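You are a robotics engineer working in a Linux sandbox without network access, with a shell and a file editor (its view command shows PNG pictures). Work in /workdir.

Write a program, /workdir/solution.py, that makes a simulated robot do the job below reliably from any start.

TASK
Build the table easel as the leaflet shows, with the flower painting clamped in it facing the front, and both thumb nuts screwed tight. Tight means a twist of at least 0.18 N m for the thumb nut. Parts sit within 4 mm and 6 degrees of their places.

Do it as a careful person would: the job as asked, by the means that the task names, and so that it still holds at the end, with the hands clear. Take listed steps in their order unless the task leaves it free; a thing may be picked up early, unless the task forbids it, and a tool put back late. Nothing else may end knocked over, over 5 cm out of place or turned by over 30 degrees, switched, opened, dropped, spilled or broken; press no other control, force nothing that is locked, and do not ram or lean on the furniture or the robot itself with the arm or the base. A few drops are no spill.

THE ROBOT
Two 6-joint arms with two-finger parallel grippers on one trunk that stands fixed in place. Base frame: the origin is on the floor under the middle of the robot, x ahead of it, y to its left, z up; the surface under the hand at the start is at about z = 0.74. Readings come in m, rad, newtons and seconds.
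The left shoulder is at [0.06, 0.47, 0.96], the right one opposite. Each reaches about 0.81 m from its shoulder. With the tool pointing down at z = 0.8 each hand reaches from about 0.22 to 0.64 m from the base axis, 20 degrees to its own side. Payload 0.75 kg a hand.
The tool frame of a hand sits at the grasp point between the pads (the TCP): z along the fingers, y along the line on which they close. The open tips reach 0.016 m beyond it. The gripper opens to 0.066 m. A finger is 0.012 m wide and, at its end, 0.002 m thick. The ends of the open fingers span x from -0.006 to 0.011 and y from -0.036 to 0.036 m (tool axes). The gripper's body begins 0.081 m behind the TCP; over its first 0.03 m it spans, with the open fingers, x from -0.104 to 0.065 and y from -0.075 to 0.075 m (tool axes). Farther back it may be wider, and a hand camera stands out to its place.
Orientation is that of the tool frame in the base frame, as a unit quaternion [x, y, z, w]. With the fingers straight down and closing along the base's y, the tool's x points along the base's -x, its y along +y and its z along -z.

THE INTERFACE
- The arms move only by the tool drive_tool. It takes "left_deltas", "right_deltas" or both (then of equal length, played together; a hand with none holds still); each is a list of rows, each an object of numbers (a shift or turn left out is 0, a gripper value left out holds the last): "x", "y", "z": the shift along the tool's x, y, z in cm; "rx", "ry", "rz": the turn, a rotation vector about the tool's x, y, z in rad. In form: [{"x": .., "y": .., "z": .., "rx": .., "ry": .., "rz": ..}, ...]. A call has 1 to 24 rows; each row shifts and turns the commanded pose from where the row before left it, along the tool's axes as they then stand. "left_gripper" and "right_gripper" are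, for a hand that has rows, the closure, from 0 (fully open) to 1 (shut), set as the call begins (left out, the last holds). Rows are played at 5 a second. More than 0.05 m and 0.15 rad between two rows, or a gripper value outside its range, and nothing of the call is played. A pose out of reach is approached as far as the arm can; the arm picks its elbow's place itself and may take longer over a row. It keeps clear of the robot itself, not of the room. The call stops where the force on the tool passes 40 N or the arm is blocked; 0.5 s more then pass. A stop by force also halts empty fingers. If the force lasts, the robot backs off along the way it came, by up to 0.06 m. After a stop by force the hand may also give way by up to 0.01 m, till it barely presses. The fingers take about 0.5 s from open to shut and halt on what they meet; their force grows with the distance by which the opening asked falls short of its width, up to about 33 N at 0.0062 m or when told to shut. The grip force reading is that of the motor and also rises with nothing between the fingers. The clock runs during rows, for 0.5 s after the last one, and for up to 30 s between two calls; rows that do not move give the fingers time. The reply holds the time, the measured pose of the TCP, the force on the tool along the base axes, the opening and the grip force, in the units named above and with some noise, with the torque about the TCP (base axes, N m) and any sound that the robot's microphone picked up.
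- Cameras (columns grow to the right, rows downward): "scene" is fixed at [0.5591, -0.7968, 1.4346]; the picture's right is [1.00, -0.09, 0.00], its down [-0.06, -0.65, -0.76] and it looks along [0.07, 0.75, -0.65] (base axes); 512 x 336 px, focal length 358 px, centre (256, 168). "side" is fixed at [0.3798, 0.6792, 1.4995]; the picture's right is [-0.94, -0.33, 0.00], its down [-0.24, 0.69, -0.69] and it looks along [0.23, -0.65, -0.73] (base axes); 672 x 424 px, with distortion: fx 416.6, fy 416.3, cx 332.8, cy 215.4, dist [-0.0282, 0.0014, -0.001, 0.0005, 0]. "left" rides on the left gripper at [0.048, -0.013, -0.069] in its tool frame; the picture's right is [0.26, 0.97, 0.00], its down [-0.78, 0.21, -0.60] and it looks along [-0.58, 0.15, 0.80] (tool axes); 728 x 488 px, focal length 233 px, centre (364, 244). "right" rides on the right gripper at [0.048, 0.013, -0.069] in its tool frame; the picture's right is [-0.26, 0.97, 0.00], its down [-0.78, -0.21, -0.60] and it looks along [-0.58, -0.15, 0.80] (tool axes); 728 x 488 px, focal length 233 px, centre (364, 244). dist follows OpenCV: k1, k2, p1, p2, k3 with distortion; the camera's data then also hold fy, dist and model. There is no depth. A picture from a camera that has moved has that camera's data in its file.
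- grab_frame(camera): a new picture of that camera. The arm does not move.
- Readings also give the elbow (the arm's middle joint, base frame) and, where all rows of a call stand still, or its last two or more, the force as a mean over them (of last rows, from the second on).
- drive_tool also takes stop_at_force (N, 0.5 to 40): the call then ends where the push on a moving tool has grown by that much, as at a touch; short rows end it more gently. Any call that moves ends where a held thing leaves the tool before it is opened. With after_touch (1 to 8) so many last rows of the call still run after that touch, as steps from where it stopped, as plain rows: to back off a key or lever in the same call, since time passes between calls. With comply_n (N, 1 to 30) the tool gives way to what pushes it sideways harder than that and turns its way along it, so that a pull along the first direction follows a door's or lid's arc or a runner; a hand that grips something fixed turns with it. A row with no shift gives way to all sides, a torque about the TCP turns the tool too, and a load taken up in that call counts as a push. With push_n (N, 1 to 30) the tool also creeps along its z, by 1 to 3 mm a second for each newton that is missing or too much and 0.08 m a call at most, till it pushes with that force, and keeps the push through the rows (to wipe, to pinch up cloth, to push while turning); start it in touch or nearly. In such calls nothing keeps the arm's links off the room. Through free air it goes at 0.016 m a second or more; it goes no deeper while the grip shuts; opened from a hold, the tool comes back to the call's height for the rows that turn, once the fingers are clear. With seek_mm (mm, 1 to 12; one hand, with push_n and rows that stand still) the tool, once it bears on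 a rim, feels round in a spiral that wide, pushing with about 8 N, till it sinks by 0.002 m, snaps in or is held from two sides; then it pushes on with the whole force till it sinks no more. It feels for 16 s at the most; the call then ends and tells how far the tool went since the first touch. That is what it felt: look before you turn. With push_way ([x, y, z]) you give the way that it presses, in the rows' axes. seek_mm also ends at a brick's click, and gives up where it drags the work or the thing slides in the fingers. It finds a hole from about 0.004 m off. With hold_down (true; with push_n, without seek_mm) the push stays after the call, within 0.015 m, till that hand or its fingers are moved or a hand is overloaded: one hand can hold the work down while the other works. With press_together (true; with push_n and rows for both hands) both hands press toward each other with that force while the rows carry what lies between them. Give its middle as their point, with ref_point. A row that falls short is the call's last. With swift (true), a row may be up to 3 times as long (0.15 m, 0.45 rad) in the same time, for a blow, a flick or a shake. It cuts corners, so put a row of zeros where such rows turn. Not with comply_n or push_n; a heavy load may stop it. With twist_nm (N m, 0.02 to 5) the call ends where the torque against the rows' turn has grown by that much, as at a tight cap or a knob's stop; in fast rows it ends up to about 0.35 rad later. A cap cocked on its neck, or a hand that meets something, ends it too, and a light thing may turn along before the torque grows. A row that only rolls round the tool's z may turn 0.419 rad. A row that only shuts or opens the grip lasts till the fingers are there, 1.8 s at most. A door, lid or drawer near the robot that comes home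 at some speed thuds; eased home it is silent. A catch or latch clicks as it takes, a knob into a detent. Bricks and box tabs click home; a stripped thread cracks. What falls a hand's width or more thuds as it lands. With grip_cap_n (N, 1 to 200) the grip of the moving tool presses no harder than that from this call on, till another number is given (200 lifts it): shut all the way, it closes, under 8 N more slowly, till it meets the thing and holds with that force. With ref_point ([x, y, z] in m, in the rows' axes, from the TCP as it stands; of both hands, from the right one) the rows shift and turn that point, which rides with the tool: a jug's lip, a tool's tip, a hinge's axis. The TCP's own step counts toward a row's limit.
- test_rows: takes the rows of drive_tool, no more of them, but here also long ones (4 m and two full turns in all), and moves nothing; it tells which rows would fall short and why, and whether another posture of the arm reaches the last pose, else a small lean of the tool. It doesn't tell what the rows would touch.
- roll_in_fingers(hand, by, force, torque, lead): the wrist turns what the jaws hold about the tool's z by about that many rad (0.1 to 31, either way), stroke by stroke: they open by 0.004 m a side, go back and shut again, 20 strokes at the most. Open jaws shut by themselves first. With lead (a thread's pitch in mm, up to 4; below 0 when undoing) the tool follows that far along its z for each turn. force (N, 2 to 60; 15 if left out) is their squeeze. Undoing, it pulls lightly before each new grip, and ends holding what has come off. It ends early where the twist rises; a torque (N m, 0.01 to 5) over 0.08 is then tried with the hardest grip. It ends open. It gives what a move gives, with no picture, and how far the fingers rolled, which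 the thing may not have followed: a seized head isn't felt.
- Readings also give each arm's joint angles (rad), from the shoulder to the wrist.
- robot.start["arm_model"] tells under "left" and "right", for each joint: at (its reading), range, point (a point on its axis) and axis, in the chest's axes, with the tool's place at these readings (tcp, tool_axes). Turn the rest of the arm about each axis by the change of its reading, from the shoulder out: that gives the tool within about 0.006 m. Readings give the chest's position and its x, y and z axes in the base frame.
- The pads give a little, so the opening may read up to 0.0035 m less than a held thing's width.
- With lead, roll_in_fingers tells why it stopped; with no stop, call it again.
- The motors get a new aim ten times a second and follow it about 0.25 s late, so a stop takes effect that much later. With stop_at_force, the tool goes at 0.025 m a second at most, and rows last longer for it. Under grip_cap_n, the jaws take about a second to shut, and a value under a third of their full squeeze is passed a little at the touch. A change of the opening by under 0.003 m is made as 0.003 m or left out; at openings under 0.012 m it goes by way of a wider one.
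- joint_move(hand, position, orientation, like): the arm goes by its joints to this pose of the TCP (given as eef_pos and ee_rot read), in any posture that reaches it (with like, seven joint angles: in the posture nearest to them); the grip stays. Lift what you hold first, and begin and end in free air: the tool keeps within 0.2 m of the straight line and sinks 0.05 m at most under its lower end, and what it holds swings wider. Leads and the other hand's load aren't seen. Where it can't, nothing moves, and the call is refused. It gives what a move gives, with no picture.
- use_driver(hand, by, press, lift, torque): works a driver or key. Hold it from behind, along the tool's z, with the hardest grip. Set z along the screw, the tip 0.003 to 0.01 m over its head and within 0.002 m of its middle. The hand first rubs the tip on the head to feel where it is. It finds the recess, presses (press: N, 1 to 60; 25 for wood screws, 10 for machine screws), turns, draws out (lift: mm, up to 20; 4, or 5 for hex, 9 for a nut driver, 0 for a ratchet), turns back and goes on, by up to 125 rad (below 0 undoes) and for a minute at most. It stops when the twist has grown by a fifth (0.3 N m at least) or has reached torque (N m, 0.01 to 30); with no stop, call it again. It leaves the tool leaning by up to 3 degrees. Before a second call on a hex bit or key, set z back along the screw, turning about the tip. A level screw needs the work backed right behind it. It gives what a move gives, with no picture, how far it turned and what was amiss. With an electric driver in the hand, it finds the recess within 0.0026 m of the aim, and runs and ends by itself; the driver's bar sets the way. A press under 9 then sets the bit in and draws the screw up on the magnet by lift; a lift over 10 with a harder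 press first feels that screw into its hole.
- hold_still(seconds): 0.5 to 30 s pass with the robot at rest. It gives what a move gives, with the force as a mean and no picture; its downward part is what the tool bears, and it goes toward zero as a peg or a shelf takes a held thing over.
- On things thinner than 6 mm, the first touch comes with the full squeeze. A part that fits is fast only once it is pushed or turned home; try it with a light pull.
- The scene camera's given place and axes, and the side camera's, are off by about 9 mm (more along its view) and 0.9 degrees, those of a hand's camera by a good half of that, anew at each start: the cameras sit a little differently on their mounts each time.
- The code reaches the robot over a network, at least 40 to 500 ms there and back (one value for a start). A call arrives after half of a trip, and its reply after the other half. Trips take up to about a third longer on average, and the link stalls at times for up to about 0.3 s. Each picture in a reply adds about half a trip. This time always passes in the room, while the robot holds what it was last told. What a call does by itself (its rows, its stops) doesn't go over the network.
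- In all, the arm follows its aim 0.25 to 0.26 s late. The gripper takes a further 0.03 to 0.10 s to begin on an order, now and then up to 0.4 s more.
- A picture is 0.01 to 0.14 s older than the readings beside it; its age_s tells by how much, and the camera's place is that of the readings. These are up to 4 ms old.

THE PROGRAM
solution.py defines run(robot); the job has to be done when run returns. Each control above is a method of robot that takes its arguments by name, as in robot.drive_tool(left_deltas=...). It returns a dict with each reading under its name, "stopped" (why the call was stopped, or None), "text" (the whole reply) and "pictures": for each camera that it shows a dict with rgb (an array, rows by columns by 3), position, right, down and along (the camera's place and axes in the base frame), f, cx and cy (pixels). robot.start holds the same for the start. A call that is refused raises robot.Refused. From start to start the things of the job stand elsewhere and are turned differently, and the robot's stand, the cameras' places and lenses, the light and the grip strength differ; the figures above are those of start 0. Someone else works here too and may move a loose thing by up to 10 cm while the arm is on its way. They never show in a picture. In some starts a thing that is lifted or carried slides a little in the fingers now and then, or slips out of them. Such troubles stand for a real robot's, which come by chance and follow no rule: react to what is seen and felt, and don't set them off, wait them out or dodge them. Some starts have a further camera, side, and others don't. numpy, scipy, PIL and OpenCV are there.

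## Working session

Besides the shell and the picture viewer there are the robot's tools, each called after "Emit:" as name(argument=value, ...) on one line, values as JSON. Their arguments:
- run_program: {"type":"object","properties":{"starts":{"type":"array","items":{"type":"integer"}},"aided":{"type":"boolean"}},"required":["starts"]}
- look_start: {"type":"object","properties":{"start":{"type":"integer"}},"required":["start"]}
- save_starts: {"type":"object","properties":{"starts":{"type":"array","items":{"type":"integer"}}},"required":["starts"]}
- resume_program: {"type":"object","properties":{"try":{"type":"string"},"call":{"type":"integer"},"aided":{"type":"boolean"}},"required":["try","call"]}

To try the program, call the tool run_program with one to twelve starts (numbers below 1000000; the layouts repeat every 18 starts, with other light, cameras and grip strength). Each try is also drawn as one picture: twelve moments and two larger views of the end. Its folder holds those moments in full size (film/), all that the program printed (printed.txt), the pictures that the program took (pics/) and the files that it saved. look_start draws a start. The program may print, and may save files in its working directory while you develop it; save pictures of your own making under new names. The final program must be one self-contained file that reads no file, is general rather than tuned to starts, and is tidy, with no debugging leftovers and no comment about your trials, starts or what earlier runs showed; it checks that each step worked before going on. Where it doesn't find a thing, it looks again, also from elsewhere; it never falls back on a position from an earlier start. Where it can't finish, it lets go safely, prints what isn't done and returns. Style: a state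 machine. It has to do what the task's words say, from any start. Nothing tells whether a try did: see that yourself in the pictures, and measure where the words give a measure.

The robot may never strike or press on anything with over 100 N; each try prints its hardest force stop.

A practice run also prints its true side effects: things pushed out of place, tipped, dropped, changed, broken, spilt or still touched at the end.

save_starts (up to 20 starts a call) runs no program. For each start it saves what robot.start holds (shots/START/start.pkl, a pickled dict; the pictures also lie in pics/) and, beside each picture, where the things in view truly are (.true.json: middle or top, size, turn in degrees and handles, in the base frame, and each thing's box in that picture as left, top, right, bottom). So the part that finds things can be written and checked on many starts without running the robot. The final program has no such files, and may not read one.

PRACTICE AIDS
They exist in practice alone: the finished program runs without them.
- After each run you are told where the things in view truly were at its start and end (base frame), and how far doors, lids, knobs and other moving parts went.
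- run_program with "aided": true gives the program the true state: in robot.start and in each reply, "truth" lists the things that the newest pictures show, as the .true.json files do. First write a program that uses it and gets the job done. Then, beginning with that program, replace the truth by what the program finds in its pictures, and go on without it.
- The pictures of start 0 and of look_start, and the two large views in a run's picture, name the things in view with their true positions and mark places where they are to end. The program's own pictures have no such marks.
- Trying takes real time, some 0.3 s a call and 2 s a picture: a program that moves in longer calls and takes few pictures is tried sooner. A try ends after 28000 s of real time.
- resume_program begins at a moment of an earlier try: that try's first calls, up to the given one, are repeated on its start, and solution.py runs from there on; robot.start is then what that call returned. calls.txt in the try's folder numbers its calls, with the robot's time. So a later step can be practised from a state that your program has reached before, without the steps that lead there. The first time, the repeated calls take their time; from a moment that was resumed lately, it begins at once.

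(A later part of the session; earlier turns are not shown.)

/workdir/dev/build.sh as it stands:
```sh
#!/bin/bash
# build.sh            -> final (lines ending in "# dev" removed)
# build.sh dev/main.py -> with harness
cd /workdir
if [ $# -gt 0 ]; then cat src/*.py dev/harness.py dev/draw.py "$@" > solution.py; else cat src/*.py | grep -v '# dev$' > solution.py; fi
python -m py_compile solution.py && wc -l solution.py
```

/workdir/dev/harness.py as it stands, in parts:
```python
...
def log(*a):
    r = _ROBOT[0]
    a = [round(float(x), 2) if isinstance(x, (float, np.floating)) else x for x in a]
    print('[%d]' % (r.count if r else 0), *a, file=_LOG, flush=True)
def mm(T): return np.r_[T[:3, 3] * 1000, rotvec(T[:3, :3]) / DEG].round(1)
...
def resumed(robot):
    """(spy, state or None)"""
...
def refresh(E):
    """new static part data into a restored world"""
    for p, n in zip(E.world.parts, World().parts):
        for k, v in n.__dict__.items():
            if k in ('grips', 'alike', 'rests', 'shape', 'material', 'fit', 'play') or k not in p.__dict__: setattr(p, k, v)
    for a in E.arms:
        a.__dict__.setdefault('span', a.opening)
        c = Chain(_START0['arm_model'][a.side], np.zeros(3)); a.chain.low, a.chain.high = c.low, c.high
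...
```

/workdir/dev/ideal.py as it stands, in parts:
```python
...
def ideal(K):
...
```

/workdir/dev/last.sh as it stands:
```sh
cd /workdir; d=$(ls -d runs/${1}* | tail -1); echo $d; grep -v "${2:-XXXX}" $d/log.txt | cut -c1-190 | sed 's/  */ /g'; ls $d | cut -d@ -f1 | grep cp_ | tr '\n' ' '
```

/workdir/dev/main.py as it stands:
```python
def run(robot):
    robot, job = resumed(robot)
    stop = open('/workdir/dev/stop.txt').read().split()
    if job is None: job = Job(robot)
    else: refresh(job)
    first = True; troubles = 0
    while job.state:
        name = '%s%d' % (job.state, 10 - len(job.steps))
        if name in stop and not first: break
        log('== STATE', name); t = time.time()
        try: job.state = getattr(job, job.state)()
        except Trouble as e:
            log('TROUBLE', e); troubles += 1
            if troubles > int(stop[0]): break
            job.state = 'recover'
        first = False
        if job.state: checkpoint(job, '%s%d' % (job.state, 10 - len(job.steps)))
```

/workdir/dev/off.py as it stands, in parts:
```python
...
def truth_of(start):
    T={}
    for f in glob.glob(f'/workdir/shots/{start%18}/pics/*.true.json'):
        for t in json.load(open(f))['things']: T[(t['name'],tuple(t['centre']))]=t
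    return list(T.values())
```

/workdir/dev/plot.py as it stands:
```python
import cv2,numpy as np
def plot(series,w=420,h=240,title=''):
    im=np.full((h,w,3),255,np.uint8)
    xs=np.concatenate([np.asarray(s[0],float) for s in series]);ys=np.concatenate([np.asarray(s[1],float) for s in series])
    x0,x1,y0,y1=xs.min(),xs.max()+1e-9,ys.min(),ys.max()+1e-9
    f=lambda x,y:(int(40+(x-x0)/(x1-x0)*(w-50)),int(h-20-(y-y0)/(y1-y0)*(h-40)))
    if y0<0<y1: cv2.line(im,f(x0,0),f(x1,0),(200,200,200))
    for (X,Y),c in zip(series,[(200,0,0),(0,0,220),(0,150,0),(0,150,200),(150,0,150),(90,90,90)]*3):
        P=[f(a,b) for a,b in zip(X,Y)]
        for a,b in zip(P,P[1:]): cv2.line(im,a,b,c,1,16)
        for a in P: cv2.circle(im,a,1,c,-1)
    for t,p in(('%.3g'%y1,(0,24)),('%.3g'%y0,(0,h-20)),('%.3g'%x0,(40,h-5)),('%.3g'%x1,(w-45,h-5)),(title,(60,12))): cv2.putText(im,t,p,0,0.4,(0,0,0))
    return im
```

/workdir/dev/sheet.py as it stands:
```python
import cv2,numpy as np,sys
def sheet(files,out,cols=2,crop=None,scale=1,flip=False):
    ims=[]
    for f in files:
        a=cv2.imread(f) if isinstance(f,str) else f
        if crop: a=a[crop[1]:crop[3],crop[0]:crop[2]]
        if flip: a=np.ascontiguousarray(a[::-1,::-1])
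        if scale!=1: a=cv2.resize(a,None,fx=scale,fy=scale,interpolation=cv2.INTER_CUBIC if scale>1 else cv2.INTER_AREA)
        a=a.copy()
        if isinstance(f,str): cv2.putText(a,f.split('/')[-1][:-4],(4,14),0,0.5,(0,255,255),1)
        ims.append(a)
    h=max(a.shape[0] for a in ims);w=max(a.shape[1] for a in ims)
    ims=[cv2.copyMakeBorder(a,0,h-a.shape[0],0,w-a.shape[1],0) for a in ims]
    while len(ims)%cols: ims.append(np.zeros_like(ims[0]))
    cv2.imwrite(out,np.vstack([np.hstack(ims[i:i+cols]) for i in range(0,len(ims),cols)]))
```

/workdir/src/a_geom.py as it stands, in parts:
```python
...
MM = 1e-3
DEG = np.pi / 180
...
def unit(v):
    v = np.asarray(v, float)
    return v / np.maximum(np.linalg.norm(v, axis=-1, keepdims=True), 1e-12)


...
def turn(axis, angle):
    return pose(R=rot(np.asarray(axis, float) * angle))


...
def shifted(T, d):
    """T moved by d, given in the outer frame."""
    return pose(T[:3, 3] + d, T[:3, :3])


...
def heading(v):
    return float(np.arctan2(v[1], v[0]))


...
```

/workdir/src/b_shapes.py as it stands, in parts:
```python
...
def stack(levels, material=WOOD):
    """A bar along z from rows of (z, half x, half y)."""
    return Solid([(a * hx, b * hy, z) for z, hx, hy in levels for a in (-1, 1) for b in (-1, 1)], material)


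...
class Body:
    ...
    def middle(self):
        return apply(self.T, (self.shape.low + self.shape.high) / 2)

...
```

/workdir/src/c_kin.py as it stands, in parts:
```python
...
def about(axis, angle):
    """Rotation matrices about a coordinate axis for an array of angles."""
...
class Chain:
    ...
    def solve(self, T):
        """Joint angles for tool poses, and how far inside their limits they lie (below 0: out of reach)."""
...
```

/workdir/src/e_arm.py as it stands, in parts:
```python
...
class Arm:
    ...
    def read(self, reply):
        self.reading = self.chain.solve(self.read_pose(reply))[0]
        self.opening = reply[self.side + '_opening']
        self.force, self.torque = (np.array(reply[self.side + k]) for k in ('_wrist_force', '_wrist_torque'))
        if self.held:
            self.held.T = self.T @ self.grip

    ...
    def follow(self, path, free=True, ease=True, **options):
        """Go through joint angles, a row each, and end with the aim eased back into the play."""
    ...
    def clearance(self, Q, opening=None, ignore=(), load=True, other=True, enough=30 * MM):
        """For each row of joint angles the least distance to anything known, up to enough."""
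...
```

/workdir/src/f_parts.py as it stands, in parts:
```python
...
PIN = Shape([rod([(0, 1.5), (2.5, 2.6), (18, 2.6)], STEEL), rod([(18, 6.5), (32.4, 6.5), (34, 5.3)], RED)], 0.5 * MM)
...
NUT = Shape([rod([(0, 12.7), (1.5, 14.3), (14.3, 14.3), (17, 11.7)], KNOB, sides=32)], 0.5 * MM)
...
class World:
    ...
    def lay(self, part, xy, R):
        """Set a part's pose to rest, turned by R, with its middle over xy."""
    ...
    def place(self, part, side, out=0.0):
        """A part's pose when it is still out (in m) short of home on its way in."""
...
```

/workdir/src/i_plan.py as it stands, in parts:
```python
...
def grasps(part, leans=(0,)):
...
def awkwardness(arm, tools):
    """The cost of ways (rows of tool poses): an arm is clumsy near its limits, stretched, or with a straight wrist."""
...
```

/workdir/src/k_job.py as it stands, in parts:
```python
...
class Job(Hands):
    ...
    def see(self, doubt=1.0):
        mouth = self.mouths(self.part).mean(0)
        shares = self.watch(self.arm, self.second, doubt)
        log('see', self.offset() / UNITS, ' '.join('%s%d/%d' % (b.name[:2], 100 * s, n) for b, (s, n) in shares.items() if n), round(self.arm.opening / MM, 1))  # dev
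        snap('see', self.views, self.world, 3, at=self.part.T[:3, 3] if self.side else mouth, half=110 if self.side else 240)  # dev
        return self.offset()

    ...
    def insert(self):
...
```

```bash
cd /workdir
ls runs/028_start2 | grep cp_ | cut -d@ -f1 | tr '\n' ' '; grep -A9 "  in -0.6" runs/028_start2/log.txt | cut -c1-150; grep -n "" runs/028_start2/calls.txt | sed -n '278p;330p'; grep -n "" runs/029_start2/calls.txt | sed -n '400p;450p;500p'
cat > dev/e6.py <<'E'
def tr(job, tag):
    job.see()
    T = job.robot.truth
    b = [t for t in T if t['name'] == 'easel base'][0]
    log(tag, b['centre'], b['yaw'], [(x['centre'], x['tilt']) for x in T if x['name'] == 'stop pin' and x['centre'][2] > 0.8], job.arm.force, mm(job.world.base.T))
def run(robot):
    robot, job = resumed(robot); refresh(job); W = job.world
    arm, part = job.arm, job.part
    tr(job, 'begin'); T0 = arm.T; way = -W.place(part, job.side)[:3, 2]
    for d in (2, 4, 6, 8, 4, 0, -2, -4, -6, -8, -10):
        arm.follow([arm.chain.solve(shifted(T0, way * d * MM))[0]], False, ease=False)
        tr(job, 'aim %d got %.1f' % (d, (arm.T - T0)[:3, 3] @ way / MM))
E
dev/build.sh dev/e6.py
```

```text
cp_0243_carry2 cp_0250_align2 cp_0257_enter2 cp_0269_insert2 cp_0278_release2 cp_0287_choose3 cp_0287_take3 cp_0297_carry3 cp_0303_align3 cp_0310_enter3 cp_0318_insert3 cp_0325_release3 cp_0332_choose4 cp_0332_take4 cp_0343_carry4 cp_0350_align4 cp_0359_enter4 cp_0373_insert4 cp_0405_release4 cp_0413_choose5 cp_0413_take5 cp_0434_carry5 cp_0442_align5 cp_0469_enter5 [324]   in -0.6 [ 0.9  0.7 -1.1  0.2 -0.3 -0.1] [-6.4 -5.4  4.6]
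[325] == STATE release3
[329] see [ 0.  -0.   0.1 -0.1 -0.1  0.1] ba83/400 up71/245 up44/158 st70/65 st70/104 19.6
[332] == STATE choose4
[332] plan ledge left 1.7 [-7.5 84.  14. ] [ 0.   0.5 -0.9  1.  -0.1  0.  -0.  -0.9 -0.5]
[332] == STATE take4
[336] reach ledge 0.6 [ 0.1 -2.3 -0.4] [ 0.  -2.3 -1.4 -0.1  0.2 -0.1]
[338] reach ledge 0.52 [-0.  -1.  -0.1] [-0.6 -1.5  0.2  0.4 -0.2  0.1]
[339] at grasp [-0.2 -0.4  0.8 -0.1 -0.2 -0. ]
[340] shut 50.6 32.4
278:278 593.4 s drive_tool
330:330 698.9 s drive_tool
400:400 806.8 s grab_frame
450:450 906.4 s grab_frame
500:500 997.4 s grab_frame
1783 solution.py
```

Emit:
resume_program(try="028_start2", call=278, aided=true)

```text
start 2: the program ran to its end; ended at 618 s after 35 calls; force stops 0; side effects: easel pin2 is still touched; picture: runs/036_start2/film.png
truly, at the start (base frame, m): easel upright middle [0.551, -0.224, 0.763], turned 176.0 degrees; stop pin middle [0.433, -0.296, 0.757], turned -103.0 degrees; easel upright middle [0.615, -0.228, 0.763], turned 176.0 degrees; stop pin middle [0.44, -0.35, 0.765], turned 61.0 degrees; easel ledge middle [0.487, 0.348, 0.761], turned -94.0 degrees; flower painting middle [0.682, 0.336, 0.808], turned -94.0 degrees; canvas clamp middle [0.568, 0.343, 0.757], turned -94.0 degrees; head rail middle [0.634, 0.339, 0.755], turned -94.0 degrees; thumb nut middle [0.463, -0.251, 0.756], turned -36.0 degrees; thumb nut middle [0.475, -0.312, 0.756], turned 86.0 degrees; rail board middle [0.578, 0.342, 0.754], turned -94.0 degrees; upright board middle [0.543, -0.223, 0.754], turned -94.0 degrees; easel base middle [0.594, 0.045, 0.765], turned -90.0 degrees
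truly, at the end (base frame, m): easel upright middle [0.549, 0.105, 0.876], turned -67.0 degrees; stop pin middle [0.433, -0.296, 0.757], turned -103.0 degrees; easel upright middle [0.597, -0.004, 0.875], turned -67.0 degrees; stop pin middle [0.534, 0.099, 0.815], turned 115.0 degrees; easel ledge middle [0.487, 0.348, 0.761], turned -94.0 degrees; flower painting middle [0.682, 0.336, 0.808], turned -94.0 degrees; canvas clamp middle [0.568, 0.343, 0.757], turned -94.0 degrees; head rail middle [0.634, 0.339, 0.755], turned -94.0 degrees; thumb nut middle [0.463, -0.251, 0.756], turned -36.0 degrees; thumb nut middle [0.475, -0.312, 0.756], turned 86.0 degrees; easel base middle [0.569, 0.05, 0.765], turned -67.0 degrees; rail board middle [0.578, 0.342, 0.754], turned -94.0 degrees; violet print cap middle [0.759, 0.185, 0.746], turned -90.0 degrees; white bottle cap middle [0.759, -0.019, 0.746], turned 77.0 degrees; violet bottle cap middle [0.731, -0.084, 0.746], turned -21.0 degrees; cork ring middle [0.744, 0.275, 0.744], turned 90.0 degrees
```

```bash
cd /workdir; dev/last.sh 036 'hold'
```

```text
runs/036_start2
[278] resumed /workdir/runs/028_start2/cp_0278_release2@5934_4916_1405_8296_5204_967_8213.pkl 5
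[280] see [ 1. 1. 1.3 2. -0.5 -0.1] ba71/290 up78/148 st50/43 11.5
[280] begin [0.568, 0.047, 0.765] -66.0 [([0.543, 0.102, 0.815], 89)] [-0.8 -1. 0.3] [570.6 50.7 740. -0.1 -0.3 23.7]
[283] see [ 1.3 0.6 1.3 1.9 -0.9 0. ] ba76/298 up86/150 st51/46 11.5
[283] aim 2 got 1.9 [0.568, 0.048, 0.765] -67.0 [([0.544, 0.103, 0.815], 89)] [-6.7 -6.9 3.6] [572.1 52.4 739.7 -0. -0.2 23.4]
[286] see [ 0.8 0.9 1.2 2.7 -0.5 -0.2] ba82/281 up79/151 st46/49 11.5
[286] aim 4 got 3.2 [0.569, 0.049, 0.765] -67.0 [([0.545, 0.104, 0.815], 89)] [-6.7 -6.6 3.5] [571.8 52.9 740. 0. -0.3 22.9]
[289] see [ 0.8 0.8 1.2 2.9 -0.7 -0. ] ba82/250 up85/154 st50/43 11.5
[289] aim 6 got 5.4 [0.57, 0.05, 0.765] -68.0 [([0.546, 0.106, 0.815], 89)] [-6.8 -6.2 4.3] [573.6 54.8 739.6 0.1 -0.2 22.4]
[292] see [ 1. 0.9 1.3 3.5 -1.1 -0.1] ba95/352 up81/152 st51/44 11.5
[292] aim 8 got 6.9 [0.571, 0.051, 0.765] -68.0 [([0.548, 0.107, 0.815], 90)] [-7.4 -6.5 3. ] [573.7 55.3 740.1 -0. -0.4 21.6]
[295] see [ 0.6 0.8 1.2 2.8 -0.6 0.6] ba90/255 up84/150 st48/44 11.5
[295] aim 4 got 5.3 [0.57, 0.051, 0.765] -68.0 [([0.547, 0.105, 0.815], 90)] [ 3.5 6.4 -3.1] [573.7 55.1 739.8 0.2 -0.4 22.1]
[298] see [ 1.1 0.9 3.3 1.8 -0.4 0.9] ba72/300 up78/150 st42/44 11.5
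[298] aim 0 got 0.2 [0.569, 0.05, 0.765] -67.0 [([0.542, 0.103, 0.815], 90)] [ 4.7 6.3 -2.1] [572.9 54.4 739.5 0.2 -0.3 23.2]
[301] see [ 0.9 0.7 4.7 1.7 -0.3 0.9] ba81/307 up80/149 st51/46 11.5
[301] aim -2 got -1.3 [0.569, 0.05, 0.765] -67.0 [([0.541, 0.102, 0.815], 90)] [ 3.9 6.2 -2. ] [572.3 54.3 739.8 0.2 -0.5 23.1]
[304] see [ 0.8 0.8 6.1 1.7 -0.3 0.9] ba82/312 up80/149 st40/47 11.5
[304] aim -4 got -2.7 [0.569, 0.05, 0.765] -67.0 [([0.54, 0.102, 0.815], 90)] [ 3.7 5.7 -2.1] [572.4 54. 739.8 0.2 -0.5 23.1]
[307] see [ 0.7 0.8 9.2 1.9 -0.2 1. ] ba87/321 up80/152 st42/51 11.5
[307] aim -6 got -5.5 [0.569, 0.05, 0.765] -67.0 [([0.537, 0.1, 0.815], 90)] [ 3.5 5.3 -2.3] [572.5 53.9 739.9 0.1 -0.4 23.1]
[310] see [ 0.8 0.7 10.8 1.7 -0.4 1. ] ba89/325 up80/149 st43/57 11.5
[310] aim -8 got -7.2 [0.569, 0.05, 0.765] -67.0 [([0.535, 0.1, 0.815], 90)] [ 3. 5.2 -3. ] [572.4 53.9 739.9 0.2 -0.5 23. ]
[313] see [ 1. 0.4 12.6 1. -0.8 1. ] ba82/338 up81/152 st42/60 11.5
[313] aim -10 got -8.9 [0.569, 0.05, 0.765] -67.0 [([0.534, 0.099, 0.815], 90)] [ 3.6 4.5 -2.1] [572.3 54.1 739.9 0.2 -0.4 23. ]
```

```bash
cd /workdir
cat dev/ideal.py dev/s4.py dev/dry.py
```

```text
"""A world made from the truth of a layout (for offline planning studies)."""
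NAMES={'upright':'easel upright','stop pin':'stop pin','ledge':'easel ledge','painting':'flower painting','clamp':'canvas clamp','head rail':'head rail','thumb nut':'thumb nut','base':'easel base','upright board':'upright board','rail board':'rail board'}
class Still:
    def __init__(s,K): s.start=pickle.load(open(f'/workdir/shots/{K}/start.pkl','rb'))
def ideal(K):
    E=Eyes(Still(K)); W=E.world; T=truth_of(K); used=[]
    for p in W.parts:
        c=[t for t in T if t['name']==NAMES[p.name] and t not in used]
        if not c:
            t=[t for t in T if t['name']=='flower painting'][0]; R=about(2,(t['yaw']+90)*DEG)
            W.lay(p,(t['centre']-R@[0.105,0,0])[:2],R); continue
        t=c[0]; used.append(t); R=about(2,(t['yaw']+90)*DEG)
        if p in W.uprights: R=about(2,(t['yaw']+90)*DEG)@about(1,np.pi/2)
        if p in W.pins and t['tilt']>45: R=about(2,t['yaw']*DEG)@about(1,np.pi/2)
        p.T=pose(R=R); p.T=shifted(p.T,t['centre']-p.middle())
    for a in E.arms:
        out=unit([1,-0.25*np.sign(a.chain.shoulder[1]),0]); a.reading=a.chain.solve(pose(a.chain.shoulder+0.33*out+0.08*Z,np.column_stack([-out,np.cross(out,-Z),-Z])))[0]
    return E
exec(open('/workdir/dev/off.py').read()); exec(open('/workdir/dev/x2.py').read()); exec(open('/workdir/dev/ideal.py').read())
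DX,A=float(sys.argv[1]),float(sys.argv[2])
for K in map(int,sys.argv[3:]):
    E=ideal(K); W=E.world; t=time.time()
    m=W.base.middle(); d=unit([-1,np.clip((0.02-m[1])*12,-0.7,0.7),0])*DX
    W.lay(W.base,(m+d)[:2],about(2,A*DEG)); out=[f'{K} {mm(W.base.T)[[0,1,5]]}']
    for part,side in [(W.uprights[0],1),(W.uprights[1],-1),(W.pins[0],1),(W.pins[1],-1),(W.ledge,0),(W.painting,0),(W.clamp,0),(W.rail,0),(W.nuts[0],1),(W.nuts[1],-1)]:
        path=[W.place(part,side,o) for o in np.linspace(0,part.way+HOVER+10*MM,int(part.way/0.02)+3)]
        cost,p=plan(E.arms,part,path)
        if p is None or cost>4: cost,p=plan(E.arms,part,path,(0,-8,8,-16,16))
        if p is None: out.append(f'{part.name[:4]} NONE')
        else:
            g=p[1].T; c=(apply(g,PADS)*1000).round(); z=(part.T@part.alike[p[2]]@g)[:3,2]
            out.append(f"{part.name[:4]} {cost:.1f} {c[1]:.0f},{c[2]:.0f} t{np.degrees(np.arccos(-z[2])):.0f}")
        part.T=path[0]; part.built=True
    print('|'.join(out))
"""dry.py experiment run cp : run an experiment against a kinematic fake (pictures are stale) to catch crashes."""
exec(open('/workdir/dev/off.py').read())
exec(compile(open(f'/workdir/dev/{sys.argv[1]}.py').read(),sys.argv[1],'exec'))
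class Kin:
    class Refused(Exception): pass
    def __init__(s): s.start={'time_s':1,'left_eef_pos':[0]*3,'right_eef_pos':[0]*3}
    def attach(s,E): s.E=E; s.T={a.side:a.aim for a in E.arms}; s.o={a.side:a.opening for a in E.arms}
    def reply(s):
        r={'stopped':None,'text':'','time_s':1}
        for k,T in s.T.items():
            r.update({k+'_eef_pos':T[:3,3],k+'_ee_rot':Rotation.from_matrix(T[:3,:3]).as_quat(),k+'_opening':s.o[k],k+'_wrist_force':[0]*3,k+'_wrist_torque':[0]*3,k+'_grip_force':0})
        return r
    def hold_still(s,**kw): return s.reply()
    def drive_tool(s,**kw):
        for k in s.T:
            for r in kw.get(k+'_deltas',[]): s.T[k]=s.T[k]@pose(np.array([r['x'],r['y'],r['z']])/100,rot([r['rx'],r['ry'],r['rz']]))
            if k+'_gripper' in kw: s.o[k]=max(0.066*(1-kw[k+'_gripper']),0.013)
        return s.reply()
    def grab_frame(s,camera):
        a=getattr(s.E,camera); C=s.T[camera]@a.given_mount
        return {'pictures':{camera:dict(rgb=np.full((488,728,3),120,np.uint8),position=C[:3,3],right=C[:3,0],down=C[:3,1],along=C[:3,2],f=a.lens.f,cx=364,cy=244)}}
def resumed(robot):
    spy=Spy(robot); E=restore(sorted(glob.glob(rundir(sys.argv[2])+f'/cp_*{sys.argv[3]}*.pkl'))[-1]); robot.attach(E); return spy,E
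def snap(*a,**k): pass
run(Kin())
```

```bash
cd /workdir; cat > dev/s8.py <<'E'
exec(open('/workdir/dev/off.py').read()); exec(open('/workdir/dev/ideal.py').read())
def built(K,DX=0.038,A=22):
    E=ideal(K); W=E.world
    m=W.base.middle(); d=unit([-1,np.clip((0.02-m[1])*12,-0.7,0.7),0])*DX
    W.lay(W.base,(m+d)[:2],about(2,A*DEG))
    for part,side in [(W.uprights[0],1),(W.uprights[1],-1),(W.pins[0],1),(W.pins[1],-1),(W.ledge,0),(W.painting,0),(W.clamp,0),(W.rail,0),(W.nuts[0],1),(W.nuts[1],-1)]:
        part.T=W.place(part,side); part.built=True; part.side=side
    return E,W
def sweep2(arm, nut, frame, hold, lim):
    home = heading(frame[:3, 3] - arm.chain.shoulder) - heading((frame @ hold)[:3, 2])
    tools = np.array([frame @ turn(Z, home - a) @ hold for a in np.arange(-130, 131, 5) * DEG])
    pairs = np.stack([tools[:-1], tools[1:]], axis=1)
    Q = arm.chain.solve(tools)[0]
    good = (awkwardness(arm, pairs) < lim) & (np.abs(np.diff(Q, axis=0)).max(1) < 0.3)
    if good.any(): good[good] = arm.clearance(Q[1:][good], 42 * MM, [nut], False, False, 9 * MM) > 2 * MM
    edges = np.flatnonzero(np.diff(np.r_[0, good, 0])).reshape(-1, 2)
    first, last = max(edges, key=np.ptp, default=(0, 0))
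    return last-first
if __name__=='__main__':
  for K in (0,2,16,4,5,11,7,10):
    E,W=built(K); row=[K]
    for nut in W.nuts:
        for arm in E.arms:
          for lim in (1.6,3.5):
            best=max((sweep2(arm,nut,nut.T,g.T,lim)*5,round(np.degrees(np.arccos(-g.T[2,2]))),'u' if g.T[2,0]>0 else 'd') for g in grasps(nut)[:48] if g.T[2,2]<0.3)
            row.append('%s%d:%d/%d%s'%(arm.side[0],nut.side,*best))
    print(*row)
E
python dev/s8.py
```

```text
0 l1:120/52d l1:120/52d r1:60/60d r1:60/60d l-1:20/68u l-1:20/68u r-1:80/52d r-1:90/52d
2 l1:120/45d l1:120/45d r1:40/60d r1:40/60d l-1:30/68u l-1:30/68u r-1:70/52d r-1:70/52d
16 l1:100/52d l1:100/52d r1:70/52d r1:70/52d l-1:5/68u l-1:5/68u r-1:100/52d r-1:100/52d
4 l1:150/45d l1:150/45d r1:50/52d r1:60/52d l-1:60/45d l-1:60/45d r-1:100/52d r-1:100/52d
5 l1:170/45d l1:170/45d r1:40/60d r1:40/60d l-1:80/45d l-1:90/45d r-1:70/52d r-1:80/52d
11 l1:120/52d l1:120/52d r1:100/52d r1:100/52d l-1:20/68u l-1:20/68u r-1:120/45d r-1:120/45d
7 l1:180/45d l1:260/0d r1:80/52d r1:80/52d l-1:90/45d l-1:90/45d r-1:120/45d r-1:120/45d
10 l1:160/45d l1:170/45d r1:95/52d r1:95/52d l-1:70/45d l-1:70/45d r-1:130/45d r-1:130/45d
```

```bash
cd /workdir; python - <<'E'
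import sys; sys.path.insert(0,'dev')
import cv2,numpy as np
ims=[]
for K in (0,3,4,5,6,8,10,11,13,14,15,16):
    a=cv2.imread(f'shots/{K}/pics/000_scene.png')
    ims.append(cv2.putText(cv2.resize(a[40:336,110:450],None,fx=1.2,fy=1.2,interpolation=cv2.INTER_CUBIC),str(K),(5,20),0,0.7,(0,255,255),2))
cv2.imwrite('v/a.png',np.vstack([np.hstack(ims[i:i+4]) for i in (0,4,8)]))
E
python - <<'E'
exec(open('/workdir/dev/off.py').read())
for K in range(18):
    T=truth_of(K); b=[t for t in T if t['name']=='easel base'][0]
    print(K,b['centre'][:2],*['%s(%.0f,%.0f,%.0f y%d t%d)'%(t['name'].split()[-1][:3],*((np.array(t['centre'])-[*b['centre'][:2],0.74])*1000),t['yaw'],t['tilt']) for t in sorted(T,key=lambda t:t['name']) if t['name'] in('stop pin','thumb nut','flower painting')])
E
```

```text
0 [0.594, -0.005] pai(80,285,68 y-93 t0) pin(-140,-147,25 y72 t0) pin(-84,-128,17 y164 t0) nut(-107,-302,16 y90 t0) nut(-87,-412,16 y84 t0)
1 [0.594, -0.005] pai(72,290,68 y-88 t0) pin(-93,-161,25 y-100 t0) pin(-136,-154,17 y137 t0) nut(-100,-305,16 y-108 t0) nut(-96,-422,16 y2 t0)
2 [0.594, 0.045] pai(88,291,68 y-94 t0) pin(-161,-341,17 y-103 t0) pin(-154,-395,25 y61 t0) nut(-131,-296,16 y-36 t0) nut(-119,-357,16 y86 t0)
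3 [0.594, -0.005] pai(84,286,68 y-86 t0) pin(-108,-189,27 y-117 t6) pin(-19,-135,17 y136 t0) nut(-132,-289,16 y151 t0) nut(-117,-386,16 y94 t0)
4 [0.544, 0.045] pai(64,239,68 y-93 t0) pin(-147,-151,25 y139 t0) pin(-78,-213,25 y30 t0) nut(-125,-282,16 y-135 t0) nut(-135,-423,14 y119 t24)
5 [0.544, 0.095] pai(61,236,68 y-92 t0) pin(-147,-241,17 y74 t0) pin(-142,-178,17 y121 t0) nut(-90,-303,16 y157 t0) nut(-109,-372,16 y10 t0)
6 [0.594, 0.045] pai(67,255,68 y-97 t0) pin(-129,-166,26 y158 t6) pin(-158,-271,17 y144 t0) nut(-113,-313,16 y85 t0) nut(-132,-363,16 y160 t0)
7 [0.494, 0.045] pai(51,283,68 y-91 t0) pin(-154,-178,27 y177 t0) pin(62,-229,17 y32 t0) nut(-112,-275,16 y49 t0) nut(-113,-402,16 y-18 t0)
8 [0.494, 0.045] pai(83,235,68 y-89 t0) pin(-149,-152,17 y118 t0) pin(59,-218,17 y151 t0) nut(-112,-311,16 y88 t0) nut(-102,-396,16 y60 t0)
9 [0.594, 0.045] pai(72,272,68 y-91 t0) pin(-89,-168,25 y23 t0) pin(55,-250,17 y13 t0) nut(-118,-309,16 y35 t0) nut(-124,-374,16 y157 t0)
10 [0.494, -0.005] pai(82,301,68 y-92 t0) pin(-30,-124,17 y75 t0) pin(38,-236,17 y173 t0) nut(-135,-320,16 y-137 t0) nut(-107,-391,16 y98 t0)
11 [0.544, -0.055] pai(65,237,68 y-89 t0) pin(-145,-226,17 y-124 t0) pin(-64,-141,25 y159 t0) nut(-98,-286,16 y88 t0) nut(-117,-407,14 y134 t28)
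12 [0.544, 0.095] pai(79,237,68 y-96 t0) pin(-144,-152,17 y-5 t0) pin(-89,-332,25 y-160 t0) nut(-107,-284,16 y115 t0) nut(-120,-386,16 y18 t0)
13 [0.594, 0.045] pai(74,242,68 y-98 t0) pin(-150,-385,25 y129 t0) pin(-87,-471,6 y1 t90) nut(-99,-274,16 y105 t0) nut(-113,-329,16 y-33 t0)
14 [0.594, -0.005] pai(93,283,68 y-87 t0) pin(-73,-288,14 y43 t90) pin(-146,-239,25 y172 t0) nut(-105,-338,16 y-130 t0) nut(-106,-387,16 y93 t0)
15 [0.544, -0.055] pai(81,262,68 y-89 t0) pin(-153,-189,25 y-105 t0) pin(60,-344,17 y-4 t0) nut(-122,-292,16 y87 t0) nut(-110,-361,16 y-33 t0)
16 [0.594, -0.055] pai(81,303,68 y-87 t0) pin(-79,-180,15 y-90 t90) pin(-148,-354,17 y127 t0) nut(-112,-297,16 y73 t0) nut(-86,-418,16 y-125 t0)
17 [0.544, 0.045] pai(85,246,68 y-93 t0) pin(-98,-257,25 y174 t0) pin(-145,-324,17 y-80 t0) nut(-92,-346,16 y-138 t0) nut(-103,-412,16 y104 t0)
```

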